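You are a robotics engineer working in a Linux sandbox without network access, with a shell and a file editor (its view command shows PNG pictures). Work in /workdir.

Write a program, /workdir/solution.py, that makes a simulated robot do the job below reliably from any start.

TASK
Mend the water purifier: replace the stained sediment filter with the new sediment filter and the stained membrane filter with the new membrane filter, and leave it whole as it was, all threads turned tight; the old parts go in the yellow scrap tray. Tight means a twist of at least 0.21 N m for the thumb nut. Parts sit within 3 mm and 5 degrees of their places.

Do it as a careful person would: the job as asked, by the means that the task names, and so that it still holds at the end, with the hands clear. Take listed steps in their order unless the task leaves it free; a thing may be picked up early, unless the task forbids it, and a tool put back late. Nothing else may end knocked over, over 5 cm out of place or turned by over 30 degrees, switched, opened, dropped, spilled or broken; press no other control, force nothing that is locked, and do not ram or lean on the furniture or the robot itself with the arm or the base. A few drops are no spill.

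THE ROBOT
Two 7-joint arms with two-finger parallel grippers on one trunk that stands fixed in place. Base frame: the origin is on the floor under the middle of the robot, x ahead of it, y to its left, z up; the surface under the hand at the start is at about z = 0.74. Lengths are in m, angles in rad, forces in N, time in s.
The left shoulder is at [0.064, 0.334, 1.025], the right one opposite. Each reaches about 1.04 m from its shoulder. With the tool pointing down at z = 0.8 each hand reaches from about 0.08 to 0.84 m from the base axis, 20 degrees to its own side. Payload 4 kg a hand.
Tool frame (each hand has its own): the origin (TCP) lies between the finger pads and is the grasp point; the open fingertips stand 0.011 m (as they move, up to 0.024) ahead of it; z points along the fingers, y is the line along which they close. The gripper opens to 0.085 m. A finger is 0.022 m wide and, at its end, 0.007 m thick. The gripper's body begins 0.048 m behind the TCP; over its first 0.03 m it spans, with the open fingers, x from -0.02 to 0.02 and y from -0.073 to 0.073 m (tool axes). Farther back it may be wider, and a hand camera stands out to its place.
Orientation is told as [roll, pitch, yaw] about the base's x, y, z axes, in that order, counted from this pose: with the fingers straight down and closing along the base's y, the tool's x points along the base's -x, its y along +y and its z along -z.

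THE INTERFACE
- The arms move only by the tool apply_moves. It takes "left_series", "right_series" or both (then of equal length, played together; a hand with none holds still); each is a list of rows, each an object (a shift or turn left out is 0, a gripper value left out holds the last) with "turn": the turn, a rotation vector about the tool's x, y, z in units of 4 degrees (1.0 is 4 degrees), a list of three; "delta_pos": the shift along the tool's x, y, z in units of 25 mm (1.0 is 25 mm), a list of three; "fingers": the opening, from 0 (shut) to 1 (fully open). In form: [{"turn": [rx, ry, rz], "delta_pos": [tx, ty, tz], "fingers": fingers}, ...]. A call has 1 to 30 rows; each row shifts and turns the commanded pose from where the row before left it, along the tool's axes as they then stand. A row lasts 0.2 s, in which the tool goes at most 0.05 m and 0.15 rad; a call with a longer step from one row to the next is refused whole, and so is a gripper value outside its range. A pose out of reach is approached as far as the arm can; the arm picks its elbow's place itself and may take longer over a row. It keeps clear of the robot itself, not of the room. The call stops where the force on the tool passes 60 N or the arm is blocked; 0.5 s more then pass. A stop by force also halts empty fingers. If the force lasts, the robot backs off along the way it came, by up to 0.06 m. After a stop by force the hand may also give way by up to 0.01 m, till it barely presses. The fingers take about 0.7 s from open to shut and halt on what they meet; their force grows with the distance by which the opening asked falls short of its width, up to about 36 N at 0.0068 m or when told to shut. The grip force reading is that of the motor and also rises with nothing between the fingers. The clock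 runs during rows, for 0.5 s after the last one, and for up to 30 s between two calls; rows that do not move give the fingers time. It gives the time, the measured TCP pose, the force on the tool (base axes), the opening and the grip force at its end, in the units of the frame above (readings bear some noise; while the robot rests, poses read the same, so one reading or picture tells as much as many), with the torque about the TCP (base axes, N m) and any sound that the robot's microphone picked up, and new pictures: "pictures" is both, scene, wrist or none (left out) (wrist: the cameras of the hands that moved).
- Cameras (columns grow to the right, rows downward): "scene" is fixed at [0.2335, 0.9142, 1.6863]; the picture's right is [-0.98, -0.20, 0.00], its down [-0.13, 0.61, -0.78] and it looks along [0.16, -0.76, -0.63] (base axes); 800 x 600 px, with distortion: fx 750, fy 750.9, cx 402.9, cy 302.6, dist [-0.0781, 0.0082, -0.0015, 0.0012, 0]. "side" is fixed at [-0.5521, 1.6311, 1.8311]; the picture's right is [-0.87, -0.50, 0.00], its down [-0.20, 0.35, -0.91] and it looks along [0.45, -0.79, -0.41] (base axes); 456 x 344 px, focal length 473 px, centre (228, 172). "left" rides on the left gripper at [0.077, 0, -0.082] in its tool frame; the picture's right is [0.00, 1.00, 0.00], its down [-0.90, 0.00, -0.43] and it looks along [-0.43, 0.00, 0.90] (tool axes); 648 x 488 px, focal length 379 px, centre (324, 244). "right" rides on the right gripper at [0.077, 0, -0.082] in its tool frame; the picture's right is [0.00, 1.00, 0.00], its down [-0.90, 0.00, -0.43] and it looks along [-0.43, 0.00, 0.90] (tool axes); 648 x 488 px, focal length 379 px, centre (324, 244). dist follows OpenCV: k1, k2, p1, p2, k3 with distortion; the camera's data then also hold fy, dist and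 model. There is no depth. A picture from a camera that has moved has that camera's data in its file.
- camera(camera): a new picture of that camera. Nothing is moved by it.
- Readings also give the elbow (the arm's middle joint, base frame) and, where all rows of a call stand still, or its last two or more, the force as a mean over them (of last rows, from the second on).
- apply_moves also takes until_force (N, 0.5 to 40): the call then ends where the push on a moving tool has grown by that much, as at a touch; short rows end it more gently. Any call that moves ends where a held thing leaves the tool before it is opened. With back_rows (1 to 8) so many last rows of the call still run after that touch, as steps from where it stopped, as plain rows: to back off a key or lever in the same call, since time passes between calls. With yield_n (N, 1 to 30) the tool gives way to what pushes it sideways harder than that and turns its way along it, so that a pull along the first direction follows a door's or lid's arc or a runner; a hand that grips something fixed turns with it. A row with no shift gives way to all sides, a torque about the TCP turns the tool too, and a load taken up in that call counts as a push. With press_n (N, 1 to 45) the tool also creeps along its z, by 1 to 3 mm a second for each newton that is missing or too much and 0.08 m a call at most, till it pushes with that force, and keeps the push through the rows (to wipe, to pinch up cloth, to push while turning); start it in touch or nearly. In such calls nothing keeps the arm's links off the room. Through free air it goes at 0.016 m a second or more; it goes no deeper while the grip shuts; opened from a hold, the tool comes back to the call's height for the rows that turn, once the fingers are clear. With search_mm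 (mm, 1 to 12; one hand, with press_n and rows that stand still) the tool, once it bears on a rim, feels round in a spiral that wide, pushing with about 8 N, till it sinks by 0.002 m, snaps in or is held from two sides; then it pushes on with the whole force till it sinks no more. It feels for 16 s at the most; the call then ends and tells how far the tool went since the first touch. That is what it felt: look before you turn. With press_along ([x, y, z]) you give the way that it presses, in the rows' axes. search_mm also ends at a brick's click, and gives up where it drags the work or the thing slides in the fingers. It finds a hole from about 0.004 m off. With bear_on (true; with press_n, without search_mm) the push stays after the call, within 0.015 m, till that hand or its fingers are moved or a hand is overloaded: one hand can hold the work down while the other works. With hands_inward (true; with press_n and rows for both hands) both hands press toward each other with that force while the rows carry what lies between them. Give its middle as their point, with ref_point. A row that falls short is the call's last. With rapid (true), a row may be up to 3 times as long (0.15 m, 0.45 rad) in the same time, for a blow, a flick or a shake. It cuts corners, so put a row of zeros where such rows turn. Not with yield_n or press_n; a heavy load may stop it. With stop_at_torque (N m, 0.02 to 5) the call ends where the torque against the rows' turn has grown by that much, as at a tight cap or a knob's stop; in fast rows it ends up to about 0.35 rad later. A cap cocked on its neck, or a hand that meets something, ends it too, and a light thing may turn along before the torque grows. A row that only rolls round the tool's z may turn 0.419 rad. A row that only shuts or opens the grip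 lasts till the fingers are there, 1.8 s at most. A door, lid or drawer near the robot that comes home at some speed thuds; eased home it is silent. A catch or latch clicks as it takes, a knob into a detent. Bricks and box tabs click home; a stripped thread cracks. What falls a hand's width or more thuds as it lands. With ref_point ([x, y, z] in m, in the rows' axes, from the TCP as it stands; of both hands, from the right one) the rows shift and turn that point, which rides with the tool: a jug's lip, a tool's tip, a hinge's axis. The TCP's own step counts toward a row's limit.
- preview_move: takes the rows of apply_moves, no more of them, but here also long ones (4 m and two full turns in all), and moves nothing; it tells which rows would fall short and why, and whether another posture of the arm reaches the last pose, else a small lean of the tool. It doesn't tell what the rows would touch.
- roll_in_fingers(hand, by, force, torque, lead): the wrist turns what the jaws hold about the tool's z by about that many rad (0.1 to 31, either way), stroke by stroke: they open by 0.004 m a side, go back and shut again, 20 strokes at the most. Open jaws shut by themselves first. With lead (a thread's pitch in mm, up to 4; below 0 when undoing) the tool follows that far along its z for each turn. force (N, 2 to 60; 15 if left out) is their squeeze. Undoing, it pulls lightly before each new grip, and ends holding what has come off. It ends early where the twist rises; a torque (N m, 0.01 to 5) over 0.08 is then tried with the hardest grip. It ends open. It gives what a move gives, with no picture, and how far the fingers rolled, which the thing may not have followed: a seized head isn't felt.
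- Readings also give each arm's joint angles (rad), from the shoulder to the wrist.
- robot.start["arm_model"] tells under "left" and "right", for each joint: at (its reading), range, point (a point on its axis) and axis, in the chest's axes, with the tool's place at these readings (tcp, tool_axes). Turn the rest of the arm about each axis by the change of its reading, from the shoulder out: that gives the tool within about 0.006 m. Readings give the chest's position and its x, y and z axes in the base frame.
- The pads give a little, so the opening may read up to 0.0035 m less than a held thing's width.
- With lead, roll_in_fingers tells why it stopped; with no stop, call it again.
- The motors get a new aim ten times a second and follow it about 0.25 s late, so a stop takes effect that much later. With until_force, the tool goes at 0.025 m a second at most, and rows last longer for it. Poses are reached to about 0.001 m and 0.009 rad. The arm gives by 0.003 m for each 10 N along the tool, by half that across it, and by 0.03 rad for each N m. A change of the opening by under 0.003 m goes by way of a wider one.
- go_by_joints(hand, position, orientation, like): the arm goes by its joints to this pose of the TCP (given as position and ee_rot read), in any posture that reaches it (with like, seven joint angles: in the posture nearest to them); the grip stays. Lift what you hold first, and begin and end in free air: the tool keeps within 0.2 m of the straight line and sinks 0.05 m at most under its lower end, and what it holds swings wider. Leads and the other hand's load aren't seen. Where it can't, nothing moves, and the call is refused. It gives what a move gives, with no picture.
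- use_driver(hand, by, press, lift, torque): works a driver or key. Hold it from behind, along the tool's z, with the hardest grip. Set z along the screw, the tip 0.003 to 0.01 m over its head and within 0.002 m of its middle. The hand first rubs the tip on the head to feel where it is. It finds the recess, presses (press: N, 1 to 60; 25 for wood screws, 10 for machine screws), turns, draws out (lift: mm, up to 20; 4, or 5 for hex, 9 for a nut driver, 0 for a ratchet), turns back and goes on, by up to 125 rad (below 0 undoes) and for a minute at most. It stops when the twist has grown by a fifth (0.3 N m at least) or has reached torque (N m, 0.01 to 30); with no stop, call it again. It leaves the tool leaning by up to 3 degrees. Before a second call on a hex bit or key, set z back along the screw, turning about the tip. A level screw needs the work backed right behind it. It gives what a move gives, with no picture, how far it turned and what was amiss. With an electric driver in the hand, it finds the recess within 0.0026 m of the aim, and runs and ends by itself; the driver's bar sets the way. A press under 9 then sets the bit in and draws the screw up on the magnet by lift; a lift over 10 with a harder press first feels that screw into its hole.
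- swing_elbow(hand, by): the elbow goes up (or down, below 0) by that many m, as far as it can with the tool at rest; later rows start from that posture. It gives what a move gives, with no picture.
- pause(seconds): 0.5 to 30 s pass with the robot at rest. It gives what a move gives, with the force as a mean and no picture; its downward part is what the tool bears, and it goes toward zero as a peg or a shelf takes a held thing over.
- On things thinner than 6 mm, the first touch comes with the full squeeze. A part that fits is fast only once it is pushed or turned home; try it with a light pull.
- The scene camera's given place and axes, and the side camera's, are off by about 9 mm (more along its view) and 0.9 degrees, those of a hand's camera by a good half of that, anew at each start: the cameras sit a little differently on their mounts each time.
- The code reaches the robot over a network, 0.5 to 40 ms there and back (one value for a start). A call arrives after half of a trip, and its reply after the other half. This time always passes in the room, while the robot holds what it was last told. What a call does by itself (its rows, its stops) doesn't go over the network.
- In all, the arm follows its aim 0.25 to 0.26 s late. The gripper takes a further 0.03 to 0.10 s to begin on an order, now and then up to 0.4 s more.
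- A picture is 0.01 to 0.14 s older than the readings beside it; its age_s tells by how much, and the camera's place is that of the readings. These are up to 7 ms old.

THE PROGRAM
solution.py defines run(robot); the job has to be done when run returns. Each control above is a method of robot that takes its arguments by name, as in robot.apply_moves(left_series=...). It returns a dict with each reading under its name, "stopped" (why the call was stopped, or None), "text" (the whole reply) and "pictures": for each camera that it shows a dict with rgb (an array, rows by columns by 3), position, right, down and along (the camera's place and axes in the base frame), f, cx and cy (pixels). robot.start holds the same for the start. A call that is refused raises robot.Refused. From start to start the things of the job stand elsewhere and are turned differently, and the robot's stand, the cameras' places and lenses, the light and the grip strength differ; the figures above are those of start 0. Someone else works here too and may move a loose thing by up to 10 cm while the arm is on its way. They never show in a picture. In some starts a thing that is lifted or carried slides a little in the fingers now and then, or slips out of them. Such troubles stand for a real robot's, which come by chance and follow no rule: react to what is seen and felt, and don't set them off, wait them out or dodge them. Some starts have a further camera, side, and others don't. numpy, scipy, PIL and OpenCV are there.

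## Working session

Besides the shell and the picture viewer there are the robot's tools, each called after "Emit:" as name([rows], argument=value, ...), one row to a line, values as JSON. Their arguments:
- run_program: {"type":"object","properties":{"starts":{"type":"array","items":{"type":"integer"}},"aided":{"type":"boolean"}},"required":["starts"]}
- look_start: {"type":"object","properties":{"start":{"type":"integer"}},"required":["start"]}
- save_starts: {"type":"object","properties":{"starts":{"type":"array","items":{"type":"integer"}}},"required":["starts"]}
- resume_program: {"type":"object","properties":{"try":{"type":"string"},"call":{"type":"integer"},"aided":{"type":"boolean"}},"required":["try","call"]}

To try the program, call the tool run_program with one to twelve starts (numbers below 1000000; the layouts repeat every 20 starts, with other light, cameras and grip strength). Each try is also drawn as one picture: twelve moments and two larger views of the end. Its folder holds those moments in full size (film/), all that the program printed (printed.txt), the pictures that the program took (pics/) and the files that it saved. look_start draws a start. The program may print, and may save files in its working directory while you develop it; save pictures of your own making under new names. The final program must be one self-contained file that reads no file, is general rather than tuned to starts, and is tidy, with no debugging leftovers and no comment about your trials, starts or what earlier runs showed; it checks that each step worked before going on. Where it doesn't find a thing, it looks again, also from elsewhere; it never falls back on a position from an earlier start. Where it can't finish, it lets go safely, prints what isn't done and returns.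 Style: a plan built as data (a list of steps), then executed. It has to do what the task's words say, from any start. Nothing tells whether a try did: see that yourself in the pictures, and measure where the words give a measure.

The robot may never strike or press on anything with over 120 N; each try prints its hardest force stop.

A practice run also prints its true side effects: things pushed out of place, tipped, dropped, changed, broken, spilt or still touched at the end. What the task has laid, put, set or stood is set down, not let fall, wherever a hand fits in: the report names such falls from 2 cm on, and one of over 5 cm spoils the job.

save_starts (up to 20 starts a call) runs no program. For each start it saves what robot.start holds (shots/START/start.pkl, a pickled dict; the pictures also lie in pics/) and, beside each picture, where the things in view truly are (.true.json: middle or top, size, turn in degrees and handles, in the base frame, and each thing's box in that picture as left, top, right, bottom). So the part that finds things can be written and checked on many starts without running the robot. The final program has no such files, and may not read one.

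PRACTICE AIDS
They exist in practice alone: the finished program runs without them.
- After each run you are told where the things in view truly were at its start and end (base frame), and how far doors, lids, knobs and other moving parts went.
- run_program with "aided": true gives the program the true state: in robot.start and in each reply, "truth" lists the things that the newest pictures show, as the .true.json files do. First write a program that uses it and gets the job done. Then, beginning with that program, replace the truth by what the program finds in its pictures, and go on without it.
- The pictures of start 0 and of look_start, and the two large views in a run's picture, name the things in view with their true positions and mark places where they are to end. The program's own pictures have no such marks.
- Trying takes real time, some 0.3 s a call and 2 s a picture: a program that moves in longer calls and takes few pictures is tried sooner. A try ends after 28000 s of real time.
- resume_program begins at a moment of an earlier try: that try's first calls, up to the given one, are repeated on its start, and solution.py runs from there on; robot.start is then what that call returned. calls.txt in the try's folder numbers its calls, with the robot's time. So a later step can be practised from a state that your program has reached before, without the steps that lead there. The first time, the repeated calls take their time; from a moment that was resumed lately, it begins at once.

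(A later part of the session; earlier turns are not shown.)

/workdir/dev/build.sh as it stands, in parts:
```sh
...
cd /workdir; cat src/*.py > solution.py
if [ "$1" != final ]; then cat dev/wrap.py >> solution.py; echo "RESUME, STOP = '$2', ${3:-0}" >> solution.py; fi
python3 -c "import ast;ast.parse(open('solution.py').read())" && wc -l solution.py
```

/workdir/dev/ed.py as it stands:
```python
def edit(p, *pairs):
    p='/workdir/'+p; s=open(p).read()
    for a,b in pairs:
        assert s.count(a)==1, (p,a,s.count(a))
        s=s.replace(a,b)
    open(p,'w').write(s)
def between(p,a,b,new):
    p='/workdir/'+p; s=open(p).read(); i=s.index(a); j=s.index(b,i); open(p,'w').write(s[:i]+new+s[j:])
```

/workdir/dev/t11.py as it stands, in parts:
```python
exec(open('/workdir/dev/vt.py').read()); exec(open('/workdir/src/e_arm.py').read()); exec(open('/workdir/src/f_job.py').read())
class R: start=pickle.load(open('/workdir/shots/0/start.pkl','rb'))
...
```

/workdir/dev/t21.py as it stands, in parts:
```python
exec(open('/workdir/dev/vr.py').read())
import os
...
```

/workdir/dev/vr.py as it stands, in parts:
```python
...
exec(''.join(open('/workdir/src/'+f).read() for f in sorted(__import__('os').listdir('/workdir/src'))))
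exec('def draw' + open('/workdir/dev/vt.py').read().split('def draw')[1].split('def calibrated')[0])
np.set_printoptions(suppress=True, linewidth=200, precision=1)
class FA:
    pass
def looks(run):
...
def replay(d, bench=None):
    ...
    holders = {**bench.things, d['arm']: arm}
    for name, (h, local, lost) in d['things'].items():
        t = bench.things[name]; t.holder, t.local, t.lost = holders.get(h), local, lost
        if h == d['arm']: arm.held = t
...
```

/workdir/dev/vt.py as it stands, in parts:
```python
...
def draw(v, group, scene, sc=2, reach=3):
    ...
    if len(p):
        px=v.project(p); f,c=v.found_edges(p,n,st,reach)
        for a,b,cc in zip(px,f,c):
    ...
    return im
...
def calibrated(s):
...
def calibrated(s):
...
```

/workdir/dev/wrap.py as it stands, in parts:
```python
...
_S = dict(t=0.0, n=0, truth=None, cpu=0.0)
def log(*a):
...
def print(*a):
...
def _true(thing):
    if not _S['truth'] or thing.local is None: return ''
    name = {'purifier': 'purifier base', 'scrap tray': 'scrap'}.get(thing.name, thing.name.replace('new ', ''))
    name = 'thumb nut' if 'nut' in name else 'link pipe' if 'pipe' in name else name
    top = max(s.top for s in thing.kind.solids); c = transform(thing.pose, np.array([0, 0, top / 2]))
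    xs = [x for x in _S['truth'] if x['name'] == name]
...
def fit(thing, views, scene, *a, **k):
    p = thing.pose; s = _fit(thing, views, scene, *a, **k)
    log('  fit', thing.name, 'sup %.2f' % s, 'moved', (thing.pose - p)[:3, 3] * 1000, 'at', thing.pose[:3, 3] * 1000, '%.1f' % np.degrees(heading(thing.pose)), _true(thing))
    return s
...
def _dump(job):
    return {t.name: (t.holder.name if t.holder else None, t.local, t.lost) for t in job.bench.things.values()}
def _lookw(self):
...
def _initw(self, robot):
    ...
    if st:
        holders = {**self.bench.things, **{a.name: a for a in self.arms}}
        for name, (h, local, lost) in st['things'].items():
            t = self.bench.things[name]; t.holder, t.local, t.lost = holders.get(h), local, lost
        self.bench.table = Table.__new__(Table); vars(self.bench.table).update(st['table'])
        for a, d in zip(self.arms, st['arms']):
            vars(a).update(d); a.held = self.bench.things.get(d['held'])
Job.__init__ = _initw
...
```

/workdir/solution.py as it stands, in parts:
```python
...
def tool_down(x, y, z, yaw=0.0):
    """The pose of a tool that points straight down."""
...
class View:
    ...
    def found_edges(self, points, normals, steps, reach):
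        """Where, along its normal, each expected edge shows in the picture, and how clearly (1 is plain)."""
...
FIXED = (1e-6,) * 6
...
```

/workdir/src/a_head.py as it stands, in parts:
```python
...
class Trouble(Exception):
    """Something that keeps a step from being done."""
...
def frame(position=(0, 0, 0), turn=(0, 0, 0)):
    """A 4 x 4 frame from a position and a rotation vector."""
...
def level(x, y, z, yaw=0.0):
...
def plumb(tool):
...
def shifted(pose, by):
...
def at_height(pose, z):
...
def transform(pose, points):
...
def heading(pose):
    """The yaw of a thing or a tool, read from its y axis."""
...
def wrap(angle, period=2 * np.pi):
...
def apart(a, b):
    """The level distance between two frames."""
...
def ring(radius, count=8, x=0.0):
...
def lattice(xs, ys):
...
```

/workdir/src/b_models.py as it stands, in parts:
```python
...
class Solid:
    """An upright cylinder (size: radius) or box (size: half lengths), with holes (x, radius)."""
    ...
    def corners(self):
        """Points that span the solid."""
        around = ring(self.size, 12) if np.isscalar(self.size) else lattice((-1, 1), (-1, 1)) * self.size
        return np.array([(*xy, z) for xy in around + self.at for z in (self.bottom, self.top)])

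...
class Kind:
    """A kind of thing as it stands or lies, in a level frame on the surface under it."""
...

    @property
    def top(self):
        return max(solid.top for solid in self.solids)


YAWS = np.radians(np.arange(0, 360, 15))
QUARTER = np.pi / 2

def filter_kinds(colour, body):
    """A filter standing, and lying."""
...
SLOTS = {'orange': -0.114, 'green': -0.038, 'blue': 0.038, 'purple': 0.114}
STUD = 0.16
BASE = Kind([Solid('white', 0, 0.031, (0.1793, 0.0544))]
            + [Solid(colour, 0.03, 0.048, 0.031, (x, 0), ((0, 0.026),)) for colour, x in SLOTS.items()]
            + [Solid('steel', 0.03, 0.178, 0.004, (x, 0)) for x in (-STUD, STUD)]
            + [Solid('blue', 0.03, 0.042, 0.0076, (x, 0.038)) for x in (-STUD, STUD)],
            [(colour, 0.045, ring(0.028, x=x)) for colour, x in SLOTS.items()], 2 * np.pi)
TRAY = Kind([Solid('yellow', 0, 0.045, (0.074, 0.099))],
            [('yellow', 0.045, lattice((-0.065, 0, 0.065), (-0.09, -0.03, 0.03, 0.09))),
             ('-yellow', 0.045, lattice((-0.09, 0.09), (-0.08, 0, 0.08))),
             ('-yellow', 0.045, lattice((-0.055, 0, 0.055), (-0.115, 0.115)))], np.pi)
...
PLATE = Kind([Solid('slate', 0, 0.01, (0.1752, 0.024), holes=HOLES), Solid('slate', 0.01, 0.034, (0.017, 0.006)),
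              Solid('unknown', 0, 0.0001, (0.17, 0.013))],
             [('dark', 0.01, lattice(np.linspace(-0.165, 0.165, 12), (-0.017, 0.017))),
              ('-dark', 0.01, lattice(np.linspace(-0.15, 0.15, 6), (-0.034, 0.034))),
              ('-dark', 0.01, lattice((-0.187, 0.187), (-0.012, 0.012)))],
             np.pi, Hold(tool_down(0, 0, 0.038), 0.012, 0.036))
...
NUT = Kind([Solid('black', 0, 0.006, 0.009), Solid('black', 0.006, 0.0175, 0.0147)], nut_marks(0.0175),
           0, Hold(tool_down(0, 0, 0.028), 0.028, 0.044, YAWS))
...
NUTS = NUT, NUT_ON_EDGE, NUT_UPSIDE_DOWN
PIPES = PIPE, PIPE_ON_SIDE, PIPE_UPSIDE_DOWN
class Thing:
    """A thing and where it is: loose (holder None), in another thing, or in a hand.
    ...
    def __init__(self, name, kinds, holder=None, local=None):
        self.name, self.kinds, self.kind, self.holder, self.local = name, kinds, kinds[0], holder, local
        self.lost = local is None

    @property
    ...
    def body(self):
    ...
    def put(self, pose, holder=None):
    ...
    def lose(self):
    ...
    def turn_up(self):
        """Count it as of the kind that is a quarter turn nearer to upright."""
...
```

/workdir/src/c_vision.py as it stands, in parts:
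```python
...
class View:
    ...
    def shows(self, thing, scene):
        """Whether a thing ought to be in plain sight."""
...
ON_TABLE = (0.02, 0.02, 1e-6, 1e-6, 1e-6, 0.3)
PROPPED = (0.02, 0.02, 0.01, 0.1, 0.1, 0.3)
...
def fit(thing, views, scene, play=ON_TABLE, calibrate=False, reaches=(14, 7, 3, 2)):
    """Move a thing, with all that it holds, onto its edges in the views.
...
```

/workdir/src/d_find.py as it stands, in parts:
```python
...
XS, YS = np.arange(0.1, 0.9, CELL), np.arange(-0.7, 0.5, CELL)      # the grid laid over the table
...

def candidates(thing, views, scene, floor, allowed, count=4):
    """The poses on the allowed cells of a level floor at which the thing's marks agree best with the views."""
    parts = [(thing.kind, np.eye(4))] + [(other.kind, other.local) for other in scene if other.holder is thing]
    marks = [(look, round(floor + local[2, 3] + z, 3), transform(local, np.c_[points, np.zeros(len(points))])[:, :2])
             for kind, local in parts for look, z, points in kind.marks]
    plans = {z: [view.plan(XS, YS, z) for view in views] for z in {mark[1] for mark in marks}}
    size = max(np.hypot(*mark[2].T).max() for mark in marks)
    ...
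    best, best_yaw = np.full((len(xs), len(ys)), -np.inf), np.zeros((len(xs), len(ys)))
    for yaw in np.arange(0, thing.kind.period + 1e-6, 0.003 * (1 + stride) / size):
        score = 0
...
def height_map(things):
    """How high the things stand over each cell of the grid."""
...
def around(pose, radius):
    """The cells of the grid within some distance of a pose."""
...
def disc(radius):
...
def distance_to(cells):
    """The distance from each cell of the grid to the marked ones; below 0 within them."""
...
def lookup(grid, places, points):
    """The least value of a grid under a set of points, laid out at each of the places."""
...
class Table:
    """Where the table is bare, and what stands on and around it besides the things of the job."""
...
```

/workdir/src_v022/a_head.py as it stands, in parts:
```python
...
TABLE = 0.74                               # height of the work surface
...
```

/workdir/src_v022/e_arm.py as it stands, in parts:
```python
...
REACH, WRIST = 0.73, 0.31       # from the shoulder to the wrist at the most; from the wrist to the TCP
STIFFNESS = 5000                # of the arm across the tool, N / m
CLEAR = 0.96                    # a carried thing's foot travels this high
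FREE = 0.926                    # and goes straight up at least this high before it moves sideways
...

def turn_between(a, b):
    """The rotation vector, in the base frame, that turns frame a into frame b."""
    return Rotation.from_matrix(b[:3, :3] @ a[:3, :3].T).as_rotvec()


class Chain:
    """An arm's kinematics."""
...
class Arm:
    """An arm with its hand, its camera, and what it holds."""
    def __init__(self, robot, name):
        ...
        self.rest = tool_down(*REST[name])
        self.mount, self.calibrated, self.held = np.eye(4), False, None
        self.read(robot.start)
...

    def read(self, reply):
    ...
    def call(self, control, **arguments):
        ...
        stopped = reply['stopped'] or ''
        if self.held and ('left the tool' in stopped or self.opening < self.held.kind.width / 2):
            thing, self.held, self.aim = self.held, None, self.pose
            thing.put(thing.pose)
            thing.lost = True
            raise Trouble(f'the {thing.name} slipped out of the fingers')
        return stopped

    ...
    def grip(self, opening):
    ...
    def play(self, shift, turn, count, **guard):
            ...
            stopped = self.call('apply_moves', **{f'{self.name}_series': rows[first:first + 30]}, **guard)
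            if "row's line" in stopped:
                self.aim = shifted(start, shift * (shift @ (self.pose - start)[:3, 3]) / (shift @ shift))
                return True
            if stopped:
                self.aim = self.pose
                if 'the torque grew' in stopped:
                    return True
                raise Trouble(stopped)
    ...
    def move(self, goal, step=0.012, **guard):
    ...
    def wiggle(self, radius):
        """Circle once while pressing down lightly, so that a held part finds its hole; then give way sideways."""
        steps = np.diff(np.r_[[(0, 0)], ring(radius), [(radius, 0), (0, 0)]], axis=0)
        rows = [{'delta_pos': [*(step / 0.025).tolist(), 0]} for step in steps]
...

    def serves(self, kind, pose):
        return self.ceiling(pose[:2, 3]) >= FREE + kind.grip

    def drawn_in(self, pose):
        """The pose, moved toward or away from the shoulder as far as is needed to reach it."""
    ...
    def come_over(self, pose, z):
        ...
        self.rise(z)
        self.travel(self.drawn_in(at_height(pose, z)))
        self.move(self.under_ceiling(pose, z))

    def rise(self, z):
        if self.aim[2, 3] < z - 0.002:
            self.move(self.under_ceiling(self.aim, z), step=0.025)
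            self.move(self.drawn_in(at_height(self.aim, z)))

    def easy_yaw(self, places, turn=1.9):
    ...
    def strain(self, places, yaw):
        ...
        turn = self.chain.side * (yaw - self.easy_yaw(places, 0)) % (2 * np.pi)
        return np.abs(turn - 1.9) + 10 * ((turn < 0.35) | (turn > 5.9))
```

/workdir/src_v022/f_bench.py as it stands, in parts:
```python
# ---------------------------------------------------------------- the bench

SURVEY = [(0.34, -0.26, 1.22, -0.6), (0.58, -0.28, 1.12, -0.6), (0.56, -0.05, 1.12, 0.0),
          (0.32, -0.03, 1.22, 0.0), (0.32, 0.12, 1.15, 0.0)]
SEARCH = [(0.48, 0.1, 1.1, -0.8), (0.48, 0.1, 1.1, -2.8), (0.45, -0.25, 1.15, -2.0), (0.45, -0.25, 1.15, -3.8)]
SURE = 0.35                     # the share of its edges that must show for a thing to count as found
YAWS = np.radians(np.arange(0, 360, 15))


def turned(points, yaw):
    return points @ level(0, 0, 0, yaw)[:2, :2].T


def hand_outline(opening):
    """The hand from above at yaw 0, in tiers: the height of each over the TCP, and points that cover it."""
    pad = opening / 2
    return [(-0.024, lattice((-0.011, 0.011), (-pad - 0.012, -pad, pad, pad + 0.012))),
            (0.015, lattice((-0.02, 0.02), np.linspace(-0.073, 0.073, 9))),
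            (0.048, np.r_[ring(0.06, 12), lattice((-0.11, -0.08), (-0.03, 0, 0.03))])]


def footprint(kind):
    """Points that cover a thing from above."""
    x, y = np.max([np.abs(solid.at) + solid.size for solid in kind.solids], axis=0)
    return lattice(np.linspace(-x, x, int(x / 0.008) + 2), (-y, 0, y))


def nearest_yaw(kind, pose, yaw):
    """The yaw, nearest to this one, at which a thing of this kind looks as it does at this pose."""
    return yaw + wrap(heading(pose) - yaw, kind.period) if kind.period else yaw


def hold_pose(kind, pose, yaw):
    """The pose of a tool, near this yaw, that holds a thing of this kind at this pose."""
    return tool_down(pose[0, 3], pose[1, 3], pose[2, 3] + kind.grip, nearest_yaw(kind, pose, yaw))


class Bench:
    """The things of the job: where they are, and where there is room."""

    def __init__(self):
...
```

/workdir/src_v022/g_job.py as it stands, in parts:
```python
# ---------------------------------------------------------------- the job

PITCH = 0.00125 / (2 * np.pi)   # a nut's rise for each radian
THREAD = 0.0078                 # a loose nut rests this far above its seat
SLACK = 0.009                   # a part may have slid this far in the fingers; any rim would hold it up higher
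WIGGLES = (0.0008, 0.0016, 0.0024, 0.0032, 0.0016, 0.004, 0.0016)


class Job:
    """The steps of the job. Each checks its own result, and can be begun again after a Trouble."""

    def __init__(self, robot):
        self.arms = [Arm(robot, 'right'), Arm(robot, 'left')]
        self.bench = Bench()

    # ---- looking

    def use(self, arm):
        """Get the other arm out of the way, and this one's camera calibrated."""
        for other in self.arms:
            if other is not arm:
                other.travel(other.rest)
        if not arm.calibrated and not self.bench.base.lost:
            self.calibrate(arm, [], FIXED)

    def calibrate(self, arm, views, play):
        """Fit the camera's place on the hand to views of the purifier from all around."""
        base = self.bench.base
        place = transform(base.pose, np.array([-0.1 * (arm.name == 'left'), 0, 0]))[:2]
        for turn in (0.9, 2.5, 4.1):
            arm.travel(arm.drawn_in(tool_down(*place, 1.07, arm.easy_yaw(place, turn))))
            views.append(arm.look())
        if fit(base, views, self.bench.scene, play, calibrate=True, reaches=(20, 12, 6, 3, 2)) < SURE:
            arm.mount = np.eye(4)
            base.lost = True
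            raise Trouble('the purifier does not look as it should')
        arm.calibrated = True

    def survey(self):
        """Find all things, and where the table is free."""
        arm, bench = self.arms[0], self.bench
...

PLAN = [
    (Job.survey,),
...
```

```bash
cd /workdir && cat > /tmp/e2.py <<'E'
exec(open('/workdir/dev/ed.py').read())
edit('src/b_models.py',
('''TRAY = Kind([Solid('yellow', 0, 0.045, (0.074, 0.099))],
''','''TRAY = Kind([Solid('yellow', 0, 0.004, (0.074, 0.099))]
            + [Solid('yellow', 0, 0.045, (0.002, 0.099), (x, 0)) for x in (-0.072, 0.072)]
            + [Solid('yellow', 0, 0.045, (0.074, 0.002), (0, y)) for y in (-0.097, 0.097)],
'''),
('''        self.name, self.kinds, self.kind, self.holder, self.local = name, kinds, kinds[0], holder, local
        self.lost = local is None
''','''        self.name, self.kinds, self.kind, self.holder = name, kinds, kinds[0], holder
        self.local, self.lost = (frame(), True) if local is None else (local, False)
'''),
('''    @property
    def top(self):
        return max(solid.top for solid in self.solids)
''','''    @property
    def top(self):
        return max(solid.top for solid in self.solids)

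    def corners(self):
        return transform(self.body, np.concatenate([solid.corners() for solid in self.solids]))
'''),
("        around = ring(self.size, 12) if","        outline = ring(self.size, 12) if"),("for xy in around + self.at","for xy in outline + self.at"))
edit('src/e_arm.py',
('''def turn_between(a, b):
    """The rotation vector, in the base frame, that turns frame a into frame b."""
    return Rotation.from_matrix(b[:3, :3] @ a[:3, :3].T).as_rotvec()


''',''),
("STIFFNESS = 5000 ","FINGERTIP = 0.024               # from the TCP to the ends of the shut fingers\nSTIFFNESS = 5000 "),
("self.mount, self.calibrated, self.held = np.eye(4), False, None","self.mount, self.calibrated = frame(), False\n        self.held = self.hold = None"),
("self.opening < self.held.kind.width / 2","self.opening < self.hold.width / 2"),
("            thing.put(thing.pose)\n            thing.lost = True\n","            thing.lose()\n"),
('''            if "row's line" in stopped:
                self.aim = shifted(start, shift * (shift @ (self.pose - start)[:3, 3]) / (shift @ shift))
                return True
            if stopped:
                self.aim = self.pose
                if 'the torque grew' in stopped:
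''','''            if "row's line" in stopped and np.linalg.norm(shift) > 0.002:
                share = shift @ (self.pose - start)[:3, 3] / (shift @ shift)
                self.aim = shifted(start @ frame(turn=share * turn), share * shift)
                return True
            if stopped:
                self.aim = self.pose
                if "row's line" in stopped or 'the torque grew' in stopped:
'''),
("steps = np.diff(np.r_[[(0, 0)], ring(radius), [(radius, 0), (0, 0)]], axis=0)","steps = np.diff(np.r_[[(0, 0)], ring(radius, int(4 + 6000 * radius)), [(radius, 0), (0, 0)]], axis=0)"),
('''    def serves(self, kind, pose):
        return self.ceiling(pose[:2, 3]) >= FREE + kind.grip
''','''    def headroom(self, thing, places):
        """How much higher than it must this arm can lift a thing over these places."""
        return self.ceiling(places) - FREE - thing.hang
'''),
('''        self.travel(self.drawn_in(at_height(pose, z)))
        self.move(self.under_ceiling(pose, z))

    def rise(self, z):
        if self.aim[2, 3] < z - 0.002:
            self.move(self.under_ceiling(self.aim, z), step=0.025)
            self.move(self.drawn_in(at_height(self.aim, z)))
''','''        self.travel(self.drawn_in(at_height(plumb(pose), z)))
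        self.move(self.under_ceiling(plumb(pose), z))

    def rise(self, z):
        """Go up to height z, and point straight down there."""
        if self.aim[2, 3] < z - 0.002:
            self.move(self.under_ceiling(self.aim, z), step=0.025)
            self.move(self.drawn_in(at_height(self.aim, z)))
        self.move(plumb(self.aim))
'''),
('''        return np.abs(turn - 1.9) + 10 * ((turn < 0.35) | (turn > 5.9))
''','''        return np.abs(turn - 1.9) + 50 * ((turn < 0.35) | (turn > 5.9))

    def lean_strain(self, places, way):
        """How awkward it is over these places for the tool to point so far sideways."""
        outward = places - self.chain.shoulder[:2]
        wrist = places - WRIST * way
        barred = (self.ceiling(wrist) < 1.0) | (wrist[:, 1] < -0.25)
        return 100 * np.hypot(*way) * barred + 20 * np.abs(outward @ way) / np.linalg.norm(outward, axis=1)
'''))
open('/workdir/src/f_bench.py','w').write('''# ---------------------------------------------------------------- the bench

SURE = 0.35                     # the share of its edges that must show for a thing to count as found
LEDGES = (0.004, 0.035, 0.165)  # heights over the table at which a fallen thing may come to rest on others


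def hand_points(opening):
    """Points that cover the hand and the wrist, in the tool frame."""
    pad = opening / 2
    tiers = [(FINGERTIP, lattice((-0.011, 0, 0.011), (-pad - 0.012, -pad, pad, pad + 0.012))),
             (-0.015, lattice((-0.02, 0.02), np.linspace(-0.073, 0.073, 9))),
             (-0.048, np.r_[ring(0.06, 12), lattice((0.08, 0.11), (-0.03, 0, 0.03))])]
    tiers += [(z, ring(0.05, 6)) for z in (-0.1, -0.16, -0.23, -0.3)]
    return np.array([(*xy, z) for z, points in tiers for xy in points])


def footprint(kind):
    """Points that cover a thing from above."""
    low, high = kind.corners().min(0), kind.corners().max(0)
    return lattice(np.linspace(low[0], high[0], int((high - low)[0] / 0.016) + 2), np.linspace(low[1], high[1], 3))


def nearest_yaw(kind, pose, yaw):
    """The yaw, nearest to this one, at which a thing of this kind looks as it does at this pose."""
    return yaw + wrap(heading(pose) - yaw, kind.period) if kind.period else yaw


class Bench:
    """The things of the job: where they are, and where there is room."""

    def __init__(self):
        self.base = Thing('purifier', [BASE])
        self.tray = Thing('scrap tray', [TRAY])
        self.table = None
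        self.snags = []         # poses at which a hand met something
        parts = [('stained sediment filter', filter_kinds('orange', 'brown'), SLOTS['orange'], 0.03),
                 ('carbon filter', filter_kinds('green', 'white'), SLOTS['green'], 0.03),
                 ('stained membrane filter', filter_kinds('blue', 'brown'), SLOTS['blue'], 0.03),
                 ('polishing filter', filter_kinds('purple', 'white'), SLOTS['purple'], 0.03),
                 ('clamp plate', [PLATE], 0, 0.155),
                 ('first nut', NUTS, -STUD, 0.165), ('second nut', NUTS, STUD, 0.165),
                 ('first pipe', PIPES, -0.076, 0.168), ('second pipe', PIPES, 0.076, 0.168)]
        self.seats = {name: level(x, 0, z) for name, _, x, z in parts}
        things = [self.base, self.tray] + [Thing(name, kinds, self.base, self.seats[name]) for name, kinds, *_ in parts]
        for use, colour in (('sediment', 'orange'), ('membrane', 'blue')):
            things.append(Thing(f'new {use} filter', filter_kinds(colour, 'white')))
            self.seats[f'new {use} filter'] = self.seats[f'stained {use} filter']
        self.things = {thing.name: thing for thing in things}

    @property
    def scene(self):
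        """The things whose place is known, but for those in a hand."""
        return [thing for thing in self.things.values()
                if not (thing.lost or isinstance(thing.holder, Arm) or thing.holder and thing.holder.lost)]

    def besides(self, thing):
        return [other for other in self.scene if thing not in (other, other.holder)]

    def seat(self, thing):
        return self.base.pose @ self.seats[thing.name]

    def gap(self, thing):
        """How far above its seat a part is."""
        return (thing.pose - self.seat(thing))[2, 3]

    def in_tray(self, thing):
        corners = transform(np.linalg.inv(self.tray.pose) @ thing.pose, thing.kind.corners())
        return (np.abs(corners[:, :2]) < (0.08, 0.105)).all() and corners[:, 2].min() < 0.012

    # ---- finding

    def guesses(self, thing, views, within, fallen):
        """Where a thing may be: its kind and pose, the play to fit it with, and how much the guess is favoured."""
        last, near = thing.local, around(thing.local, within)
        floors = [(TABLE, near & self.table.top if self.table else near, ON_TABLE, 0.0)]
        if fallen:
            heights = height_map(self.besides(thing))
            floors += [(TABLE + z, near & (distance_to((heights > 0) & (np.abs(heights - z) < 0.02)) < 0.02),
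                        PROPPED, -0.15) for z in LEDGES if (np.abs(heights[heights > 0] - z) < 0.02).any()]
            yield thing.kinds[0], self.seat(thing), PROPPED, 0.0
        else:
            yield thing.kind, last, ON_TABLE, 0.15
        for thing.kind in thing.kinds if fallen else [thing.kind]:
            kind = thing.kind
            for floor, allowed, play, favour in floors:
                for pose in candidates(thing, views, self.scene, floor, allowed) if allowed.any() else ():
                    yield kind, level(*pose[:3, 3], nearest_yaw(kind, pose, heading(last))), play, favour

    def locate(self, thing, views, within=np.inf, least=SURE, fallen=False):
        """Find a loose thing within some distance of where it was. Gives whether it was found."""
        taken = np.array([other.body[:3, 3] for other in self.besides(thing) if other.kind.hold]).reshape(-1, 3)
        best, found, outcome = 0.0, False, (thing.kind, thing.local, thing.lost)
        thing.lost = False
        for thing.kind, thing.local, play, favour in self.guesses(thing, views, within, fallen):
            support = fit(thing, views, self.scene, play)
            apart_from_others = (np.linalg.norm(taken - thing.body[:3, 3], axis=1) > 0.015).all()
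            if support > least and support + favour > best and apart_from_others:
                best, found, outcome = support + favour, True, (thing.kind, thing.local, False)
                if favour > 0 and support > 0.55:
                    break
        thing.kind, thing.local, thing.lost = outcome
        if found and fallen and thing.kind is thing.kinds[0] and apart(thing.pose, self.seat(thing)) < 0.008:
            thing.put(shifted(self.seat(thing), (0, 0, max(self.gap(thing), 0))), self.base)
        return found

    def review(self, view, target=None):
        """Compare a view with what is known, and fix the target's place by it. Gives the things that have moved."""
        moved = []
        for thing in self.scene:
            before, large = thing.local, thing.kind not in NUTS + PIPES
            if thing is target:
                thing.lost = not self.locate(thing, [view], 0.13)
            elif large and thing.holder is None and view.shows(thing, self.scene):
                if fit(thing, [view], self.scene) < SURE:
                    thing.local = before
                    self.locate(thing, [view], 0.13, least=0.5)
            if thing.lost or apart(thing.local, before) > 0.015:
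                moved.append(thing)
            elif thing is not target:
                thing.local = before
        return moved

    # ---- room

    def ease(self, arm, hold, heights, floor, places, yaws):
        """How freely the hand can have a hold on a thing on some floor: a score for each of its yaws and places."""
        tool_yaws = yaws + heading(hold.tool)
        score = -0.002 * np.array([arm.strain(places, tool_yaw) + arm.lean_strain(places, turned(hold.tool[:2, 2], yaw))
                                   for yaw, tool_yaw in zip(yaws, tool_yaws)])
        for snag in self.snags:
            alike = np.cos(tool_yaws - heading(snag))
            score -= np.outer(0.05 + 0.02 * alike ** 2 + 0.01 * alike, np.hypot(*(places - snag[:2, 3]).T) < 0.05)
        hand = transform(hold.tool, hand_points(hold.opening))
        tier_of = (hand[:, 2] - hand[:, 2].min()) // 0.02

        def gaps(standing):
            least = np.full(score.shape, 0.02)
            for tier in (hand[tier_of == index] for index in set(tier_of)):
                in_way = standing > max(floor + tier[:, 2].min() - TABLE - 0.004, 0.005)
                if in_way.any():
                    room = distance_to(in_way)
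                    least = np.minimum(least, [lookup(room, places, turned(tier[:, :2], yaw)) for yaw in yaws])
            return least

        known = gaps(heights)
        return score + known + 2 * (known - 0.004).clip(max=0) + 0.3 * gaps(self.table.clutter)

    def free_spot(self, thing, arms, taken=()):
        """Where on the table the first arm best sets a thing down, within reach of all the arms."""
        heights = height_map(self.besides(thing) + list(taken))
        heights[height_map([self.tray]) > 0] = 0.16
        floor = np.minimum(distance_to(~self.table.bare) + 0.01, distance_to(heights > 0))
        places = lattice(XS[XS < 0.8][::3], YS[::3])
        places = places[lookup(floor, places, np.zeros((1, 2))) > 0.01]
        for arm in arms:
            places = places[arm.headroom(thing, places) > 0.01]
        if not len(places):
            raise Trouble(f'there is no room to put the {thing.name} down')
        holds = [thing.kind.slant or thing.kind.hold]
        if thing.holder in arms and thing.holder.hold is not holds[0]:
            holds.append(replace(thing.holder.hold, tool=np.linalg.inv(thing.local)))
        flip = 0.0 if len(holds) > 1 or thing.holder not in arms else heading(np.linalg.inv(thing.local))
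        room = np.array([lookup(floor, places, turned(footprint(thing.kind), yaw)) for yaw in YAWS])
        score = (2 * room.clip(max=0.02) + 0.5 * room.clip(max=0.04) - (room < 0.004)
                 + np.min([self.ease(arms[0], hold, heights, TABLE, places, YAWS + flip) for hold in holds], axis=0)
                 - 0.02 * np.linalg.norm(places - self.seat(thing)[:2, 3], axis=1))
        yaw, place = np.unravel_index(score.argmax(), score.shape)
        if room[yaw, place] < 0.004:
            raise Trouble(f'there is no room to put the {thing.name} down')
        return level(*places[place], TABLE, YAWS[yaw])

    def scrap_spot(self, thing, arm):
        """Where an arm best stands a filter in the tray: in the middle of either half, if that is free."""
        heights = height_map([other for other in self.scene if other is not self.tray])
        inside = lattice(np.linspace(-0.04, 0.04, 5), np.linspace(-0.064, 0.064, 9))
        places, floor = self.tray.pose[:2, 3] + turned(inside, heading(self.tray.pose)), TABLE + 0.004
        score = (self.ease(arm, thing.kind.hold, heights, floor, places, YAWS)
                 + 2 * lookup(distance_to(heights > 0), places, ring(0.026)).clip(max=0.03)
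                 - (arm.headroom(thing, places) < 0)
                 - 0.2 * np.hypot(inside[:, 0], np.abs(inside[:, 1]) - 0.048))
        yaw, place = np.unravel_index(score.argmax(), score.shape)
        return level(*places[place], floor, YAWS[yaw])


''')
E
python3 /tmp/e2.py
```

```text
(no output)
```

```bash
cd /workdir && cat > /tmp/e3.py <<'E'
exec(open('/workdir/dev/ed.py').read())
edit('src/b_models.py',
('''    @property
    def hang(self):''','''    @property
    def middle(self):
        return transform(self.body, np.array([0, 0, self.kind.top / 2]))

    @property
    def hang(self):'''))
edit('src/d_find.py',
('''def candidates(thing, views, scene, floor, allowed, count=4):
    """The poses on the allowed cells of a level floor at which the thing's marks agree best with the views."""
    parts = [(thing.kind, np.eye(4))] + [(other.kind, other.local) for other in scene if other.holder is thing]
    marks = [(look, round(floor + local[2, 3] + z, 3), transform(local, np.c_[points, np.zeros(len(points))])[:, :2])
             for kind, local in parts for look, z, points in kind.marks]
''','''def candidates(kind, parts, views, floor, allowed, count=4):
    """The poses on the allowed cells of a level floor at which a kind's marks, and its parts', agree with the views."""
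    marks = [(look, round(floor + local[2, 3] + z, 3), turned(points, heading(local)) + local[:2, 3])
             for each, local in [(kind, frame())] + [(part.kind, part.local) for part in parts]
             for look, z, points in each.marks]
'''),
("thing.kind.period + 1e-6","kind.period + 1e-6"))
between('src/f_bench.py','    def guesses(','    def review(','''    def guesses(self, thing, views, within, fallen):
        """Where a thing may be: its kind and pose, the play to fit it with, and how much the guess is favoured."""
        kinds, last, near = thing.kinds if fallen else [thing.kind], thing.local, around(thing.local, within)
        parts = [other for other in self.things.values() if other.holder is thing]
        floors = [(TABLE, near & self.table.top if self.table else near, ON_TABLE, 0.0)]
        if fallen:
            heights = height_map(self.besides(thing))
            for z in LEDGES:
                ledge = ndimage.binary_dilation((heights > 0) & (np.abs(heights - z) < 0.02), disc(0.02))
                floors.append((TABLE + z, near & ledge, PROPPED, -0.15))
            yield kinds[0], self.seat(thing), PROPPED, -0.1
        else:
            yield kinds[0], last, ON_TABLE, 0.15
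        for kind in kinds:
            for floor, allowed, play, favour in floors:
                for pose in candidates(kind, parts, views, floor, allowed) if allowed.any() else ():
                    yield kind, level(*pose[:3, 3], nearest_yaw(kind, pose, heading(last))), play, favour

    def locate(self, thing, views, within=np.inf, least=SURE, fallen=False):
        """Find a loose thing within some distance of where it was. Gives whether it was found."""
        others = [other.middle for other in self.besides(thing) if other.kind.hold]
        best, outcome = 0.0, (thing.kind, thing.local, thing.lost)
        thing.lost = False
        for thing.kind, thing.local, play, favour in self.guesses(thing, views, within, fallen):
            support = fit(thing, views, self.scene, play)
            if support > max(least, best - favour) and all(np.linalg.norm(at - thing.middle) > 0.015 for at in others):
                best, outcome = support + favour, (thing.kind, thing.local, False)
                if favour > 0 and support > 0.55:
                    break
        thing.kind, thing.local, thing.lost = outcome
        if best and fallen and thing.kind is thing.kinds[0] and apart(thing.pose, self.seat(thing)) < 0.008:
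            thing.put(shifted(self.seat(thing), (0, 0, max(self.gap(thing), 0))), self.base)
        return best > 0

''')
between('src/f_bench.py',"        holds = [thing.kind.slant","                 - 0.02 * np.linalg.norm(places - self.seat",'''        holds = {hold: hold for hold in [thing.kind.slant or thing.kind.hold]}
        if thing.holder in arms:
            holds[thing.holder.hold] = replace(thing.holder.hold, tool=np.linalg.inv(thing.local))
        room = np.array([lookup(floor, places, turned(footprint(thing.kind), yaw)) for yaw in YAWS])
        score = (2 * room.clip(max=0.02) + 0.5 * room.clip(max=0.04) - (room < 0.004)
                 + np.min([self.ease(arms[0], hold, heights, TABLE, places, YAWS) for hold in holds.values()], axis=0)
''')
open('/workdir/src/g_job.py','w').write('''# ---------------------------------------------------------------- the job

SURVEY = [(0.34, -0.26, 1.22, -0.6), (0.58, -0.28, 1.12, -0.6), (0.56, -0.05, 1.12, 0.0),
          (0.32, -0.03, 1.22, 0.0), (0.32, 0.12, 1.15, 0.0)]
SEARCH = SURVEY + [(0.48, 0.1, 1.1, -0.8), (0.48, 0.1, 1.1, -2.8), (0.45, -0.25, 1.15, -2.0), (0.45, -0.25, 1.15, -3.8)]
PITCH = 0.00125 / (2 * np.pi)   # a nut's rise for each radian
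THREAD = 0.0078                 # a loose nut rests this far above its seat
SLACK = 0.009                   # a part may have slid this far in the fingers
WIGGLES = (0.0008, 0.0016, 0.0024, 0.0032, 0.0016, 0.004, 0.0016)


class Job:
    """The steps of the job. Each checks its own result, and can be begun again after a Trouble."""

    def __init__(self, robot):
        self.arms = [Arm(robot, 'right'), Arm(robot, 'left')]
        self.bench = Bench()

    # ---- looking

    def use(self, arm):
        """Get the other arm out of the way, and this one's camera calibrated."""
        for other in self.arms:
            if other is not arm:
                other.travel(other.rest)
        if not arm.calibrated and not self.bench.base.lost:
            self.calibrate(arm, [], FIXED)

    def views_around(self, arm, place, z, back=0.0):
        """Views of a place from three sides, with the tool so far back from it."""
        views, table = [], self.bench.table
        for turn in (0.9, 2.5, 4.1):
            yaw = arm.easy_yaw(place, turn)
            x, y = place - turned(np.array([back, 0]), yaw)
            y = max(y, table.wall + 0.16) if table else y
            arm.travel(arm.drawn_in(tool_down(x, y, max(z, arm.carrying_height()), yaw)))
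            views.append(arm.look())
        return views

    def calibrate(self, arm, views, play):
        """Fit the camera's place on the hand to views of the purifier from all around."""
        base = self.bench.base
        views += self.views_around(arm, transform(base.pose, np.array([-0.1 * (arm.name == 'left'), 0, 0]))[:2], 1.07)
        if fit(base, views, self.bench.scene, play, calibrate=True, reaches=(20, 12, 6, 3, 2)) < SURE:
            arm.mount = frame()
            base.lose()
            raise Trouble('the purifier does not look as it should')
        arm.calibrated = True

    def survey(self):
        """Find the things, and where the table is free."""
        arm, bench = self.arms[0], self.bench
        self.use(arm)
        views = []
        for viewpoint in SURVEY:
            arm.travel(tool_down(*viewpoint))
            views.append(arm.look())
        parts = [thing for thing in bench.things.values() if thing.holder is bench.base]
        bench.base.put(candidates(BASE, parts, views, TABLE, around(frame(), np.inf))[0])
        bench.base.lost = False
        self.calibrate(arm, views, ON_TABLE)
        for thing in bench.things.values():
            if thing.lost:
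                bench.locate(thing, views)
        bench.table = Table(views, bench.scene)

    def find(self, thing):
        """Find a lost thing, however it lies: around where it was, or else where a look from afar suggests."""
        arm, seen_before = self.arms[0], thing.pose[2, 3] > 0
        if seen_before and self.look_around(thing):
            return
        for viewpoint in SEARCH:
            self.use(arm)
            arm.travel(tool_down(*viewpoint))
            if self.bench.locate(thing, [arm.look()], fallen=thing.kind.hold) and self.look_around(thing):
                return
        raise Trouble(f'the {thing.name} is nowhere to be seen')

    def look_around(self, thing):
        """Look from three sides at where a thing may be; again if it is off their middle. Gives whether it is there."""
        for _ in range(2):
            thing.lose()
            last = thing.pose
            arm = max(self.arms, key=lambda arm: min(arm.ceiling(last[:2, 3]), 1.0))
            self.use(arm)
            views = self.views_around(arm, last[:2, 3], 1.04, back=0.07)
            if not self.bench.locate(thing, views, 0.2, fallen=thing.kind.hold) or apart(thing.pose, last) < 0.07:
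                break
        return not thing.lost

    def sight(self, arm, thing=None, earlier=None):
        """Look whether all is where it was, and fix a thing's place, also by an earlier view. Gives the view."""
        view, target = arm.look(), thing and (thing.holder or thing)
        for moved in self.bench.review(view, target):
            raise Trouble(f'the {moved.name} is not where it was')
        if earlier:
            latest = target.local
            fit(target, [earlier, view], self.bench.scene, reaches=(7, 3, 2))
            if apart(target.local, latest) > 0.004:
                target.local = latest
        return view

    # ---- handling

    def arm_for(self, thing, *poses):
        """The arm that can lift a thing at all of these poses; the right one where both can with ease."""
        def margin(arm):
            return min(0.03, *(arm.headroom(thing, pose[:2, 3]) for pose in poses))
        arm = max(self.arms, key=margin)
        return arm if margin(arm) >= 0 else None

    def arm_at(self, thing, pose):
        arm = self.arm_for(thing, pose)
        if arm is None:
            raise Trouble(f'no arm can lift the {thing.name} at {pose[:2, 3].round(2)}')
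        return arm

    def lower(self, arm, goal):
        """Go down to a pose, feeling for anything in the way."""
        if arm.move(goal, step=0.005, until_force=5):
            self.bench.snags.append(arm.pose)
            raise Trouble(f'the {arm.name} hand met something on its way down')

    def grasp(self, arm, thing, hold, goal=None):
        """Shut the fingers on a thing, after a look from high up and another from close by."""
        bench, fitted = self.bench, thing.holder is self.bench.base
        turns = np.array((0, np.pi) if fitted and thing.kind is not NUT else hold.turns)
        heights = height_map([] if fitted else bench.besides(thing))
        score = bench.ease(arm, hold, heights, thing.pose[2, 3], thing.pose[None, :2, 3], heading(thing.pose) + turns)
        if thing.kind is thing.kinds[0] and thing.kind.period and goal is not None:
            score[:, 0] -= 0.002 * arm.strain(goal[:2, 3], heading(goal) + turns)

        def tool(rise=0.0):
            pose = thing.pose @ level(0, 0, 0, turns[score.argmax()]) @ hold.tool
            return arm.under_ceiling(pose, pose[2, 3] + rise)

        self.use(arm)
        arm.come_over(tool(), CLEAR + thing.hang)
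        arm.hold = hold
        arm.grip(hold.opening)
        view = self.sight(arm, thing)
        self.lower(arm, plumb(tool(0.045)))
        self.sight(arm, thing, view)
        self.lower(arm, tool(0.045))
        self.lower(arm, tool())
        arm.grip(0)
        if abs(arm.opening - hold.width) > 0.004:
            bench.snags.append(arm.pose)
            arm.grip(hold.opening)
            thing.lose()
            raise Trouble(f'the fingers did not get hold of the {thing.name}')

    def lift(self, arm, thing):
        """Take up the thing that is between the shut fingers."""
        seen, before = np.linalg.inv(arm.pose) @ thing.pose, (thing.holder, thing.local)
        flipped = thing.kind.period > 0 and (seen @ arm.hold.tool)[1, 1] < 0
        thing.holder, thing.local = arm, np.linalg.inv(level(0, 0, 0, np.pi * flipped) @ arm.hold.tool)
        thing.local[[0, 2], 3] = seen[[0, 2], 3]
        arm.held = thing
        if arm.feel(min(0.03, arm.ceiling(arm.aim[:2, 3]) - arm.aim[2, 3]), force=12, step=0.005):
            arm.held, (thing.holder, thing.local) = None, before
            arm.grip(arm.hold.opening)
            raise Trouble(f'the {thing.name} is stuck')
        arm.rise(arm.carrying_height())

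    def fetch(self, thing, goal=None):
        """Get a thing, upright, into a hand that can bring it to the goal; if need be by way of the table."""
        while True:
            arm, hold = thing.holder, thing.kind.hold
            if arm not in self.arms:
                arm = goal is not None and self.arm_for(thing, thing.pose, goal) or self.arm_at(thing, thing.pose)
                self.grasp(arm, thing, hold, goal)
                self.lift(arm, thing)
            elif arm.hold is not thing.kinds[0].hold:
                self.set_down(thing, self.bench.free_spot(thing, [arm]))
                if thing.kind.slant:
                    self.grasp(arm, thing, thing.kind.slant)
                    self.lift(arm, thing)
                    thing.turn_up()
            elif goal is not None and arm.headroom(thing, goal[:2, 3]) < 0:
                self.set_down(thing, self.bench.free_spot(thing, [arm, self.arm_at(thing, goal)]))
            else:
                return arm

    def let_go(self, arm, thing):
        arm.held = None
        arm.grip(arm.hold.opening)
        arm.rise(CLEAR + thing.hang)

    def set_down(self, thing, spot, holder=None):
        """Set the held thing down at a spot on the table or in the tray, and see that it rests there."""
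        arm, bench = thing.holder, self.bench
        tool = spot @ np.linalg.inv(thing.local)
        arm.come_over(tool, arm.carrying_height())
        self.sight(arm, holder)
        arm.move(at_height(tool, arm.aim[2, 3]))
        self.lower(arm, shifted(tool, (0, 0, 0.04)))
        if not arm.feel(-0.09, force=3, step=0.003):
            raise Trouble(f'the {thing.name} found nothing to stand on')
        early = (thing.pose - spot)[2, 3]
        thing.put(level(*thing.pose[:2, 3], spot[2, 3], heading(thing.pose)), arm)
        if early > 0.016:
            bench.snags.append(arm.pose)
            raise Trouble(f'the {thing.name} met something on its way down')
        thing.put(thing.pose, holder)
        self.let_go(arm, thing)
        if fit(thing, [arm.look()], bench.scene) < SURE:
            thing.lose()
            raise Trouble(f'the {thing.name} is not where it was set down')

    def start_over(self, thing, why):
        """Set the held thing down, to be looked at and gripped anew."""
        self.set_down(thing, self.bench.free_spot(thing, [thing.holder]))
        thing.lose()
        raise Trouble(f'the {thing.name} {why}')

    def insert(self, thing, rest=0.0):
        """Bring a thing to its seat and lower it till it bears, so far above that; nudge it off any rim."""
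        bench = self.bench
        arm = self.fetch(thing, bench.seat(thing))
        place, yaw, turn = bench.seat(thing)[:2, 3], heading(bench.base.pose), 0.0
        if thing.kind is NUT:
            turn = arm.easy_yaw(place) - yaw
        elif not thing.kind.period:
            turn = min((0, np.pi), key=lambda flip: arm.strain(place, yaw + flip))

        def goal(rise):
            return bench.seat(thing) @ level(0, 0, rest + rise, turn) @ np.linalg.inv(thing.local)

        aside = goal(0)[:3, 1] * np.sign(goal(0)[:2, 1] @ (arm.chain.shoulder[:2] - place))
        arm.come_over(shifted(goal(0), 0.06 * aside), arm.carrying_height())
        view = self.sight(arm, bench.base)
        arm.come_over(goal(0), arm.carrying_height())
        if thing.kind is not PLATE:
            self.lower(arm, arm.under_ceiling(goal(0), goal(0.04)[2, 3]))
            self.sight(arm, bench.base, view)
        arm.move(arm.under_ceiling(goal(0), goal(0.018 if thing.kind is NUT else 0.038)[2, 3]))
        nearly_in = 0
        for radius in WIGGLES:
            if not arm.feel(goal(-0.008)[2, 3] - arm.aim[2, 3], force=2, step=0.0012):
                break
            short = (arm.pose - goal(0))[2, 3]
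            nearly_in += short < SLACK and thing.kind is not NUT
            if short < 0.0025 or nearly_in > 2 or thing.kind is NUT and self.on_stud(arm):
                return arm
            arm.wiggle(0.0008 * nearly_in or radius)
        self.start_over(thing, 'does not go into its place')

    def check_seated(self, arm, thing):
        """Touch the top of a part with the shut fingers, to tell that it sits in its place."""
        touch = tool_down(*thing.pose[:2, 3], thing.pose[2, 3] + thing.kind.top + FINGERTIP, heading(arm.aim))
        arm.grip(0)
        arm.move(arm.under_ceiling(touch, max(arm.aim[2, 3], touch[2, 3] + 0.02)))
        arm.move(arm.under_ceiling(touch, touch[2, 3] + 0.02))
        touched = arm.feel(touch[2, 3] - 0.004 - arm.aim[2, 3], force=3, step=0.0015)
        proud = (arm.pose - touch)[2, 3]
        arm.rise(CLEAR + thing.hang)
        if not touched:
            thing.lose()
        elif proud > 0.002:
            thing.local = shifted(thing.local, (0, 0, proud))
        else:
            return
        raise Trouble(f'the {thing.name} does not sit in its place')

    # ---- turning nuts

    def hold_nut(self, nut):
        arm = self.arm_at(nut, nut.pose)
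        self.grasp(arm, nut, NUT.hold)
        return arm

    def regrip(self, arm, nut, way, least=0.8):
        """Take a new hold on a nut if little room is left for a stroke one way. Gives how long that can be."""
        wall = self.bench.table.wall
        if arm.spin_room(way, wall) < least:
            arm.grip(NUT.hold.opening)
            arm.spin(-way * arm.spin_room(-way, wall), (nut.pose @ NUT.hold.tool - arm.aim)[2, 3])
            if arm.spin_room(way, wall) < 0.8:
                raise Trouble(f'the arm has no room to turn the {nut.name}')
            arm.grip(0)
            if abs(arm.opening - NUT.hold.width) > 0.004:
                raise Trouble(f'the fingers lost their hold on the {nut.name}')
        return arm.spin_room(way, wall)

    def stroke(self, arm, nut, angle, **options):
        """Turn a nut along its thread. Gives whether the guard on the torque ended that."""
        yaw = heading(arm.aim) + angle / 2
        stopped = arm.spin(angle, PITCH * angle, **options)
        nut.local = shifted(nut.local, (0, 0, PITCH * (angle / 2 + wrap(heading(arm.aim) - yaw))))
        return stopped

    def run_down(self, arm, nut, gap):
        """Turn a nut down till it is so far above its seat. Gives whether it got stiff before that."""
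        while (angle := (self.bench.gap(nut) - gap) / PITCH) > 0.3:
            if self.stroke(arm, nut, -min(self.regrip(arm, nut, -1), angle),
                           step=0.4 if self.bench.gap(nut) > 0.0015 else 0.2, stop_at_torque=0.12):
                return True
        return False

    def wrench(self, arm, nut, torque):
        """Turn a nut in small steps. Gives whether the twist reached the torque, or all that the fingers can give."""
        twists, least = [0.0] * 3, 1.0
        for _ in range(int(self.regrip(arm, nut, -1, least=1.6) / 0.08)):
            self.stroke(arm, nut, -0.08, step=0.05)
            twists.append(arm.moment[2])
            means, least = np.convolve(twists, np.ones(3) / 3, 'valid'), min(least, arm.opening)
            slipping = means.max() > 0.7 * torque and twists[-1] < means.max() / 2 and arm.opening > least + 0.001
            if means[-1] >= torque or slipping:
                return True
        return False

    def on_stud(self, arm):
        """Whether the held nut is hemmed in from both sides."""
        start, blocked = arm.aim, []
        for side in (1, -1):
            blocked.append(arm.move(start @ frame((0, 0.003 * side, 0)), step=0.001, until_force=4))
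            arm.move(start)
        return all(blocked)

    def on_thread(self, arm, nut):
        """Whether a light pull shows the held nut to be on its thread. If not, it stays lifted."""
        start = arm.aim
        held = arm.feel(0.005, force=3.5, step=0.001)
        if held:
            arm.move(start)
        else:
            nut.local = shifted(nut.local, (0, 0, 0.005))
        return held

    # ---- the steps

    def unscrew(self, nut):
        if nut.holder is not self.bench.base:
            return
        arm = self.hold_nut(nut)
        for _ in range(20):
            self.stroke(arm, nut, self.regrip(arm, nut, 1))
            if self.bench.gap(nut) > 0.7 * THREAD and not self.on_thread(arm, nut):
                return self.lift(arm, nut)
        raise Trouble(f'the {nut.name} does not come off')

    def lay_aside(self, thing):
        if thing.holder is None and thing.kind is thing.kinds[0] and thing.pose[2, 3] < TABLE + 0.002:
            return
        arm, plate = self.fetch(thing), self.bench.things['clamp plate']
        taken = []
        if plate.holder is self.bench.base:
            taken = [Thing('room for the plate', [PLATE], None, self.bench.free_spot(plate, self.arms[:1]))]
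        self.set_down(thing, self.bench.free_spot(thing, [arm], taken))

    def scrap(self, thing):
        tray = self.bench.tray
        if not self.bench.in_tray(thing) or thing.holder in self.arms:
            arm = self.fetch(thing, tray.pose)
            self.set_down(thing, self.bench.scrap_spot(thing, arm), tray)

    def put_in(self, thing):
        bench = self.bench
        if thing.holder is bench.base:
            self.lay_aside(thing)
        arm = self.insert(thing)
        arm.feel(-0.012, force=8, step=0.0015)
        thing.put(bench.seat(thing), bench.base)
        self.let_go(arm, thing)
        self.check_seated(arm, thing)

    def screw_on(self, nut):
        """Start a nut on its stud, and run it down till it is nearly home."""
        bench = self.bench
        if nut.holder is bench.base:
            arm = self.hold_nut(nut)
        else:
            arm = self.insert(nut, THREAD)
            arm.feel(-0.006, force=2, step=0.001)
            arm.held = None
            nut.put(shifted(bench.seat(nut), (0, 0, THREAD)), bench.base)
        for gap in (THREAD - 0.003, 0.001):
            self.run_down(arm, nut, gap)
            if not self.on_thread(arm, nut):
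                self.lift(arm, nut)
                self.start_over(nut, 'did not take the thread')
        self.let_go(arm, nut)

    def tighten(self, nut, torque=None):
        """Turn a nut down till it bears on the plate, and then on to a torque."""
        arm, tight = self.hold_nut(nut), False
        while not tight and self.run_down(arm, nut, -0.004):
            tight = torque is None or self.wrench(arm, nut, torque)
        nut.local = self.bench.seats[nut.name]
        self.let_go(arm, nut)
        if not tight:
            raise Trouble(f'the {nut.name} does not get tight')

    def withdraw(self):
        for arm in self.arms:
            arm.travel(arm.rest)

    # ---- running them

    def back_off(self):
        """Bring both hands up into free air."""
        for arm in self.arms:
            if not arm.held and arm.hold and arm.opening < arm.hold.opening - 0.004:
                arm.grip(arm.hold.opening)
            arm.rise(arm.carrying_height())

    def give_up(self):
        """Set down whatever is held, and get the hands clear."""
        for arm in self.arms:
            if arm.held:
                self.attempt(Job.lay_aside, [arm.held.name])
        self.attempt(Job.withdraw, [])

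    def attempt(self, step, arguments):
        """Do a step, starting it again after a Trouble. Gives whether it got done."""
        arguments = [self.bench.things.get(argument, argument) for argument in arguments]
        for count in range(8):
            try:
                if count:
                    self.back_off()
                for thing in self.bench.things.values():
                    if thing.lost and step not in (Job.survey, Job.withdraw):
                        self.find(thing)
                step(self, *arguments)
                return True
            except Trouble as trouble:
                print(f'{step.__name__}: {trouble}')
        return False


'''+'PLAN = ['+open('/workdir/src_v022/g_job.py').read().split('PLAN = [')[1].rstrip()+'\n')
edit('src/e_arm.py',
('''    def drawn_in(self, pose):''','''    def carrying_height(self):
        return CLEAR + (self.held.hang if self.held else 0.03)

    def drawn_in(self, pose):'''))
edit('dev/wrap.py',
("(t.holder.name if t.holder else None, t.local, t.lost) for","(t.holder.name if t.holder else None, t.local, t.lost, t.kinds.index(t.kind)) for"),
("for name, (h, local, lost) in st['things'].items():\n            t = self.bench.things[name]; t.holder, t.local, t.lost = holders.get(h), local, lost",
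 "for name, (h, local, lost, *k) in st['things'].items():\n            t = self.bench.things[name]; t.holder, t.local, t.lost, t.kind = holders.get(h), local, lost, t.kinds[k[0] if k else 0]"),
("vars(self.bench.table).update(st['table'])","vars(self.bench.table).update(st['table']); tb = self.bench.table\n        if 'top' not in vars(tb): tb.top = (XS[:, None] > XS[np.flatnonzero(tb.bare.any(1))[0] - 3]) & (YS > tb.wall)"),
("a.held = self.bench.things.get(d['held'])","a.held = self.bench.things.get(d['held']); a.hold = a.held and a.held.kind.hold"),
("top = max(s.top for s in thing.kind.solids); c = transform(thing.pose, np.array([0, 0, top / 2]))","c = thing.middle"),
("    if not _S['truth'] or thing.local is None: return ''","    if not _S['truth']: return ''"),
("log('  fit', thing.name, 'sup","log('  fit', thing.name + \"'\" * thing.kinds.index(thing.kind), 'sup"))
edit('dev/vr.py',
("for name, (h, local, lost) in d['things'].items():\n        t = bench.things[name]; t.holder, t.local, t.lost = holders.get(h), local, lost",
 "for name, (h, local, lost, *k) in d['things'].items():\n        t = bench.things[name]; t.holder, t.local, t.lost, t.kind = holders.get(h), np.eye(4) if local is None else local, lost, t.kinds[k[0] if k else 0]"),
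("class FA:\n    pass","class FA(Arm):\n    def __init__(s): pass"),
("top = max(s.top for s in thing.kind.solids); c = transform(thing.pose, np.array([0, 0, top / 2]))","c = thing.middle"))
edit('dev/vt.py',("v.found_edges(p,n,st,reach)","v.found_edges(p,n,st,reach,group[0].kind.faint)"))
E
python3 /tmp/e3.py && dev/build.sh final && python3 -m pyflakes solution.py; awk 'length>120{print FILENAME": "FNR}' src/*
```

```text
1475 solution.py
python3.13: No module named pyflakes
```

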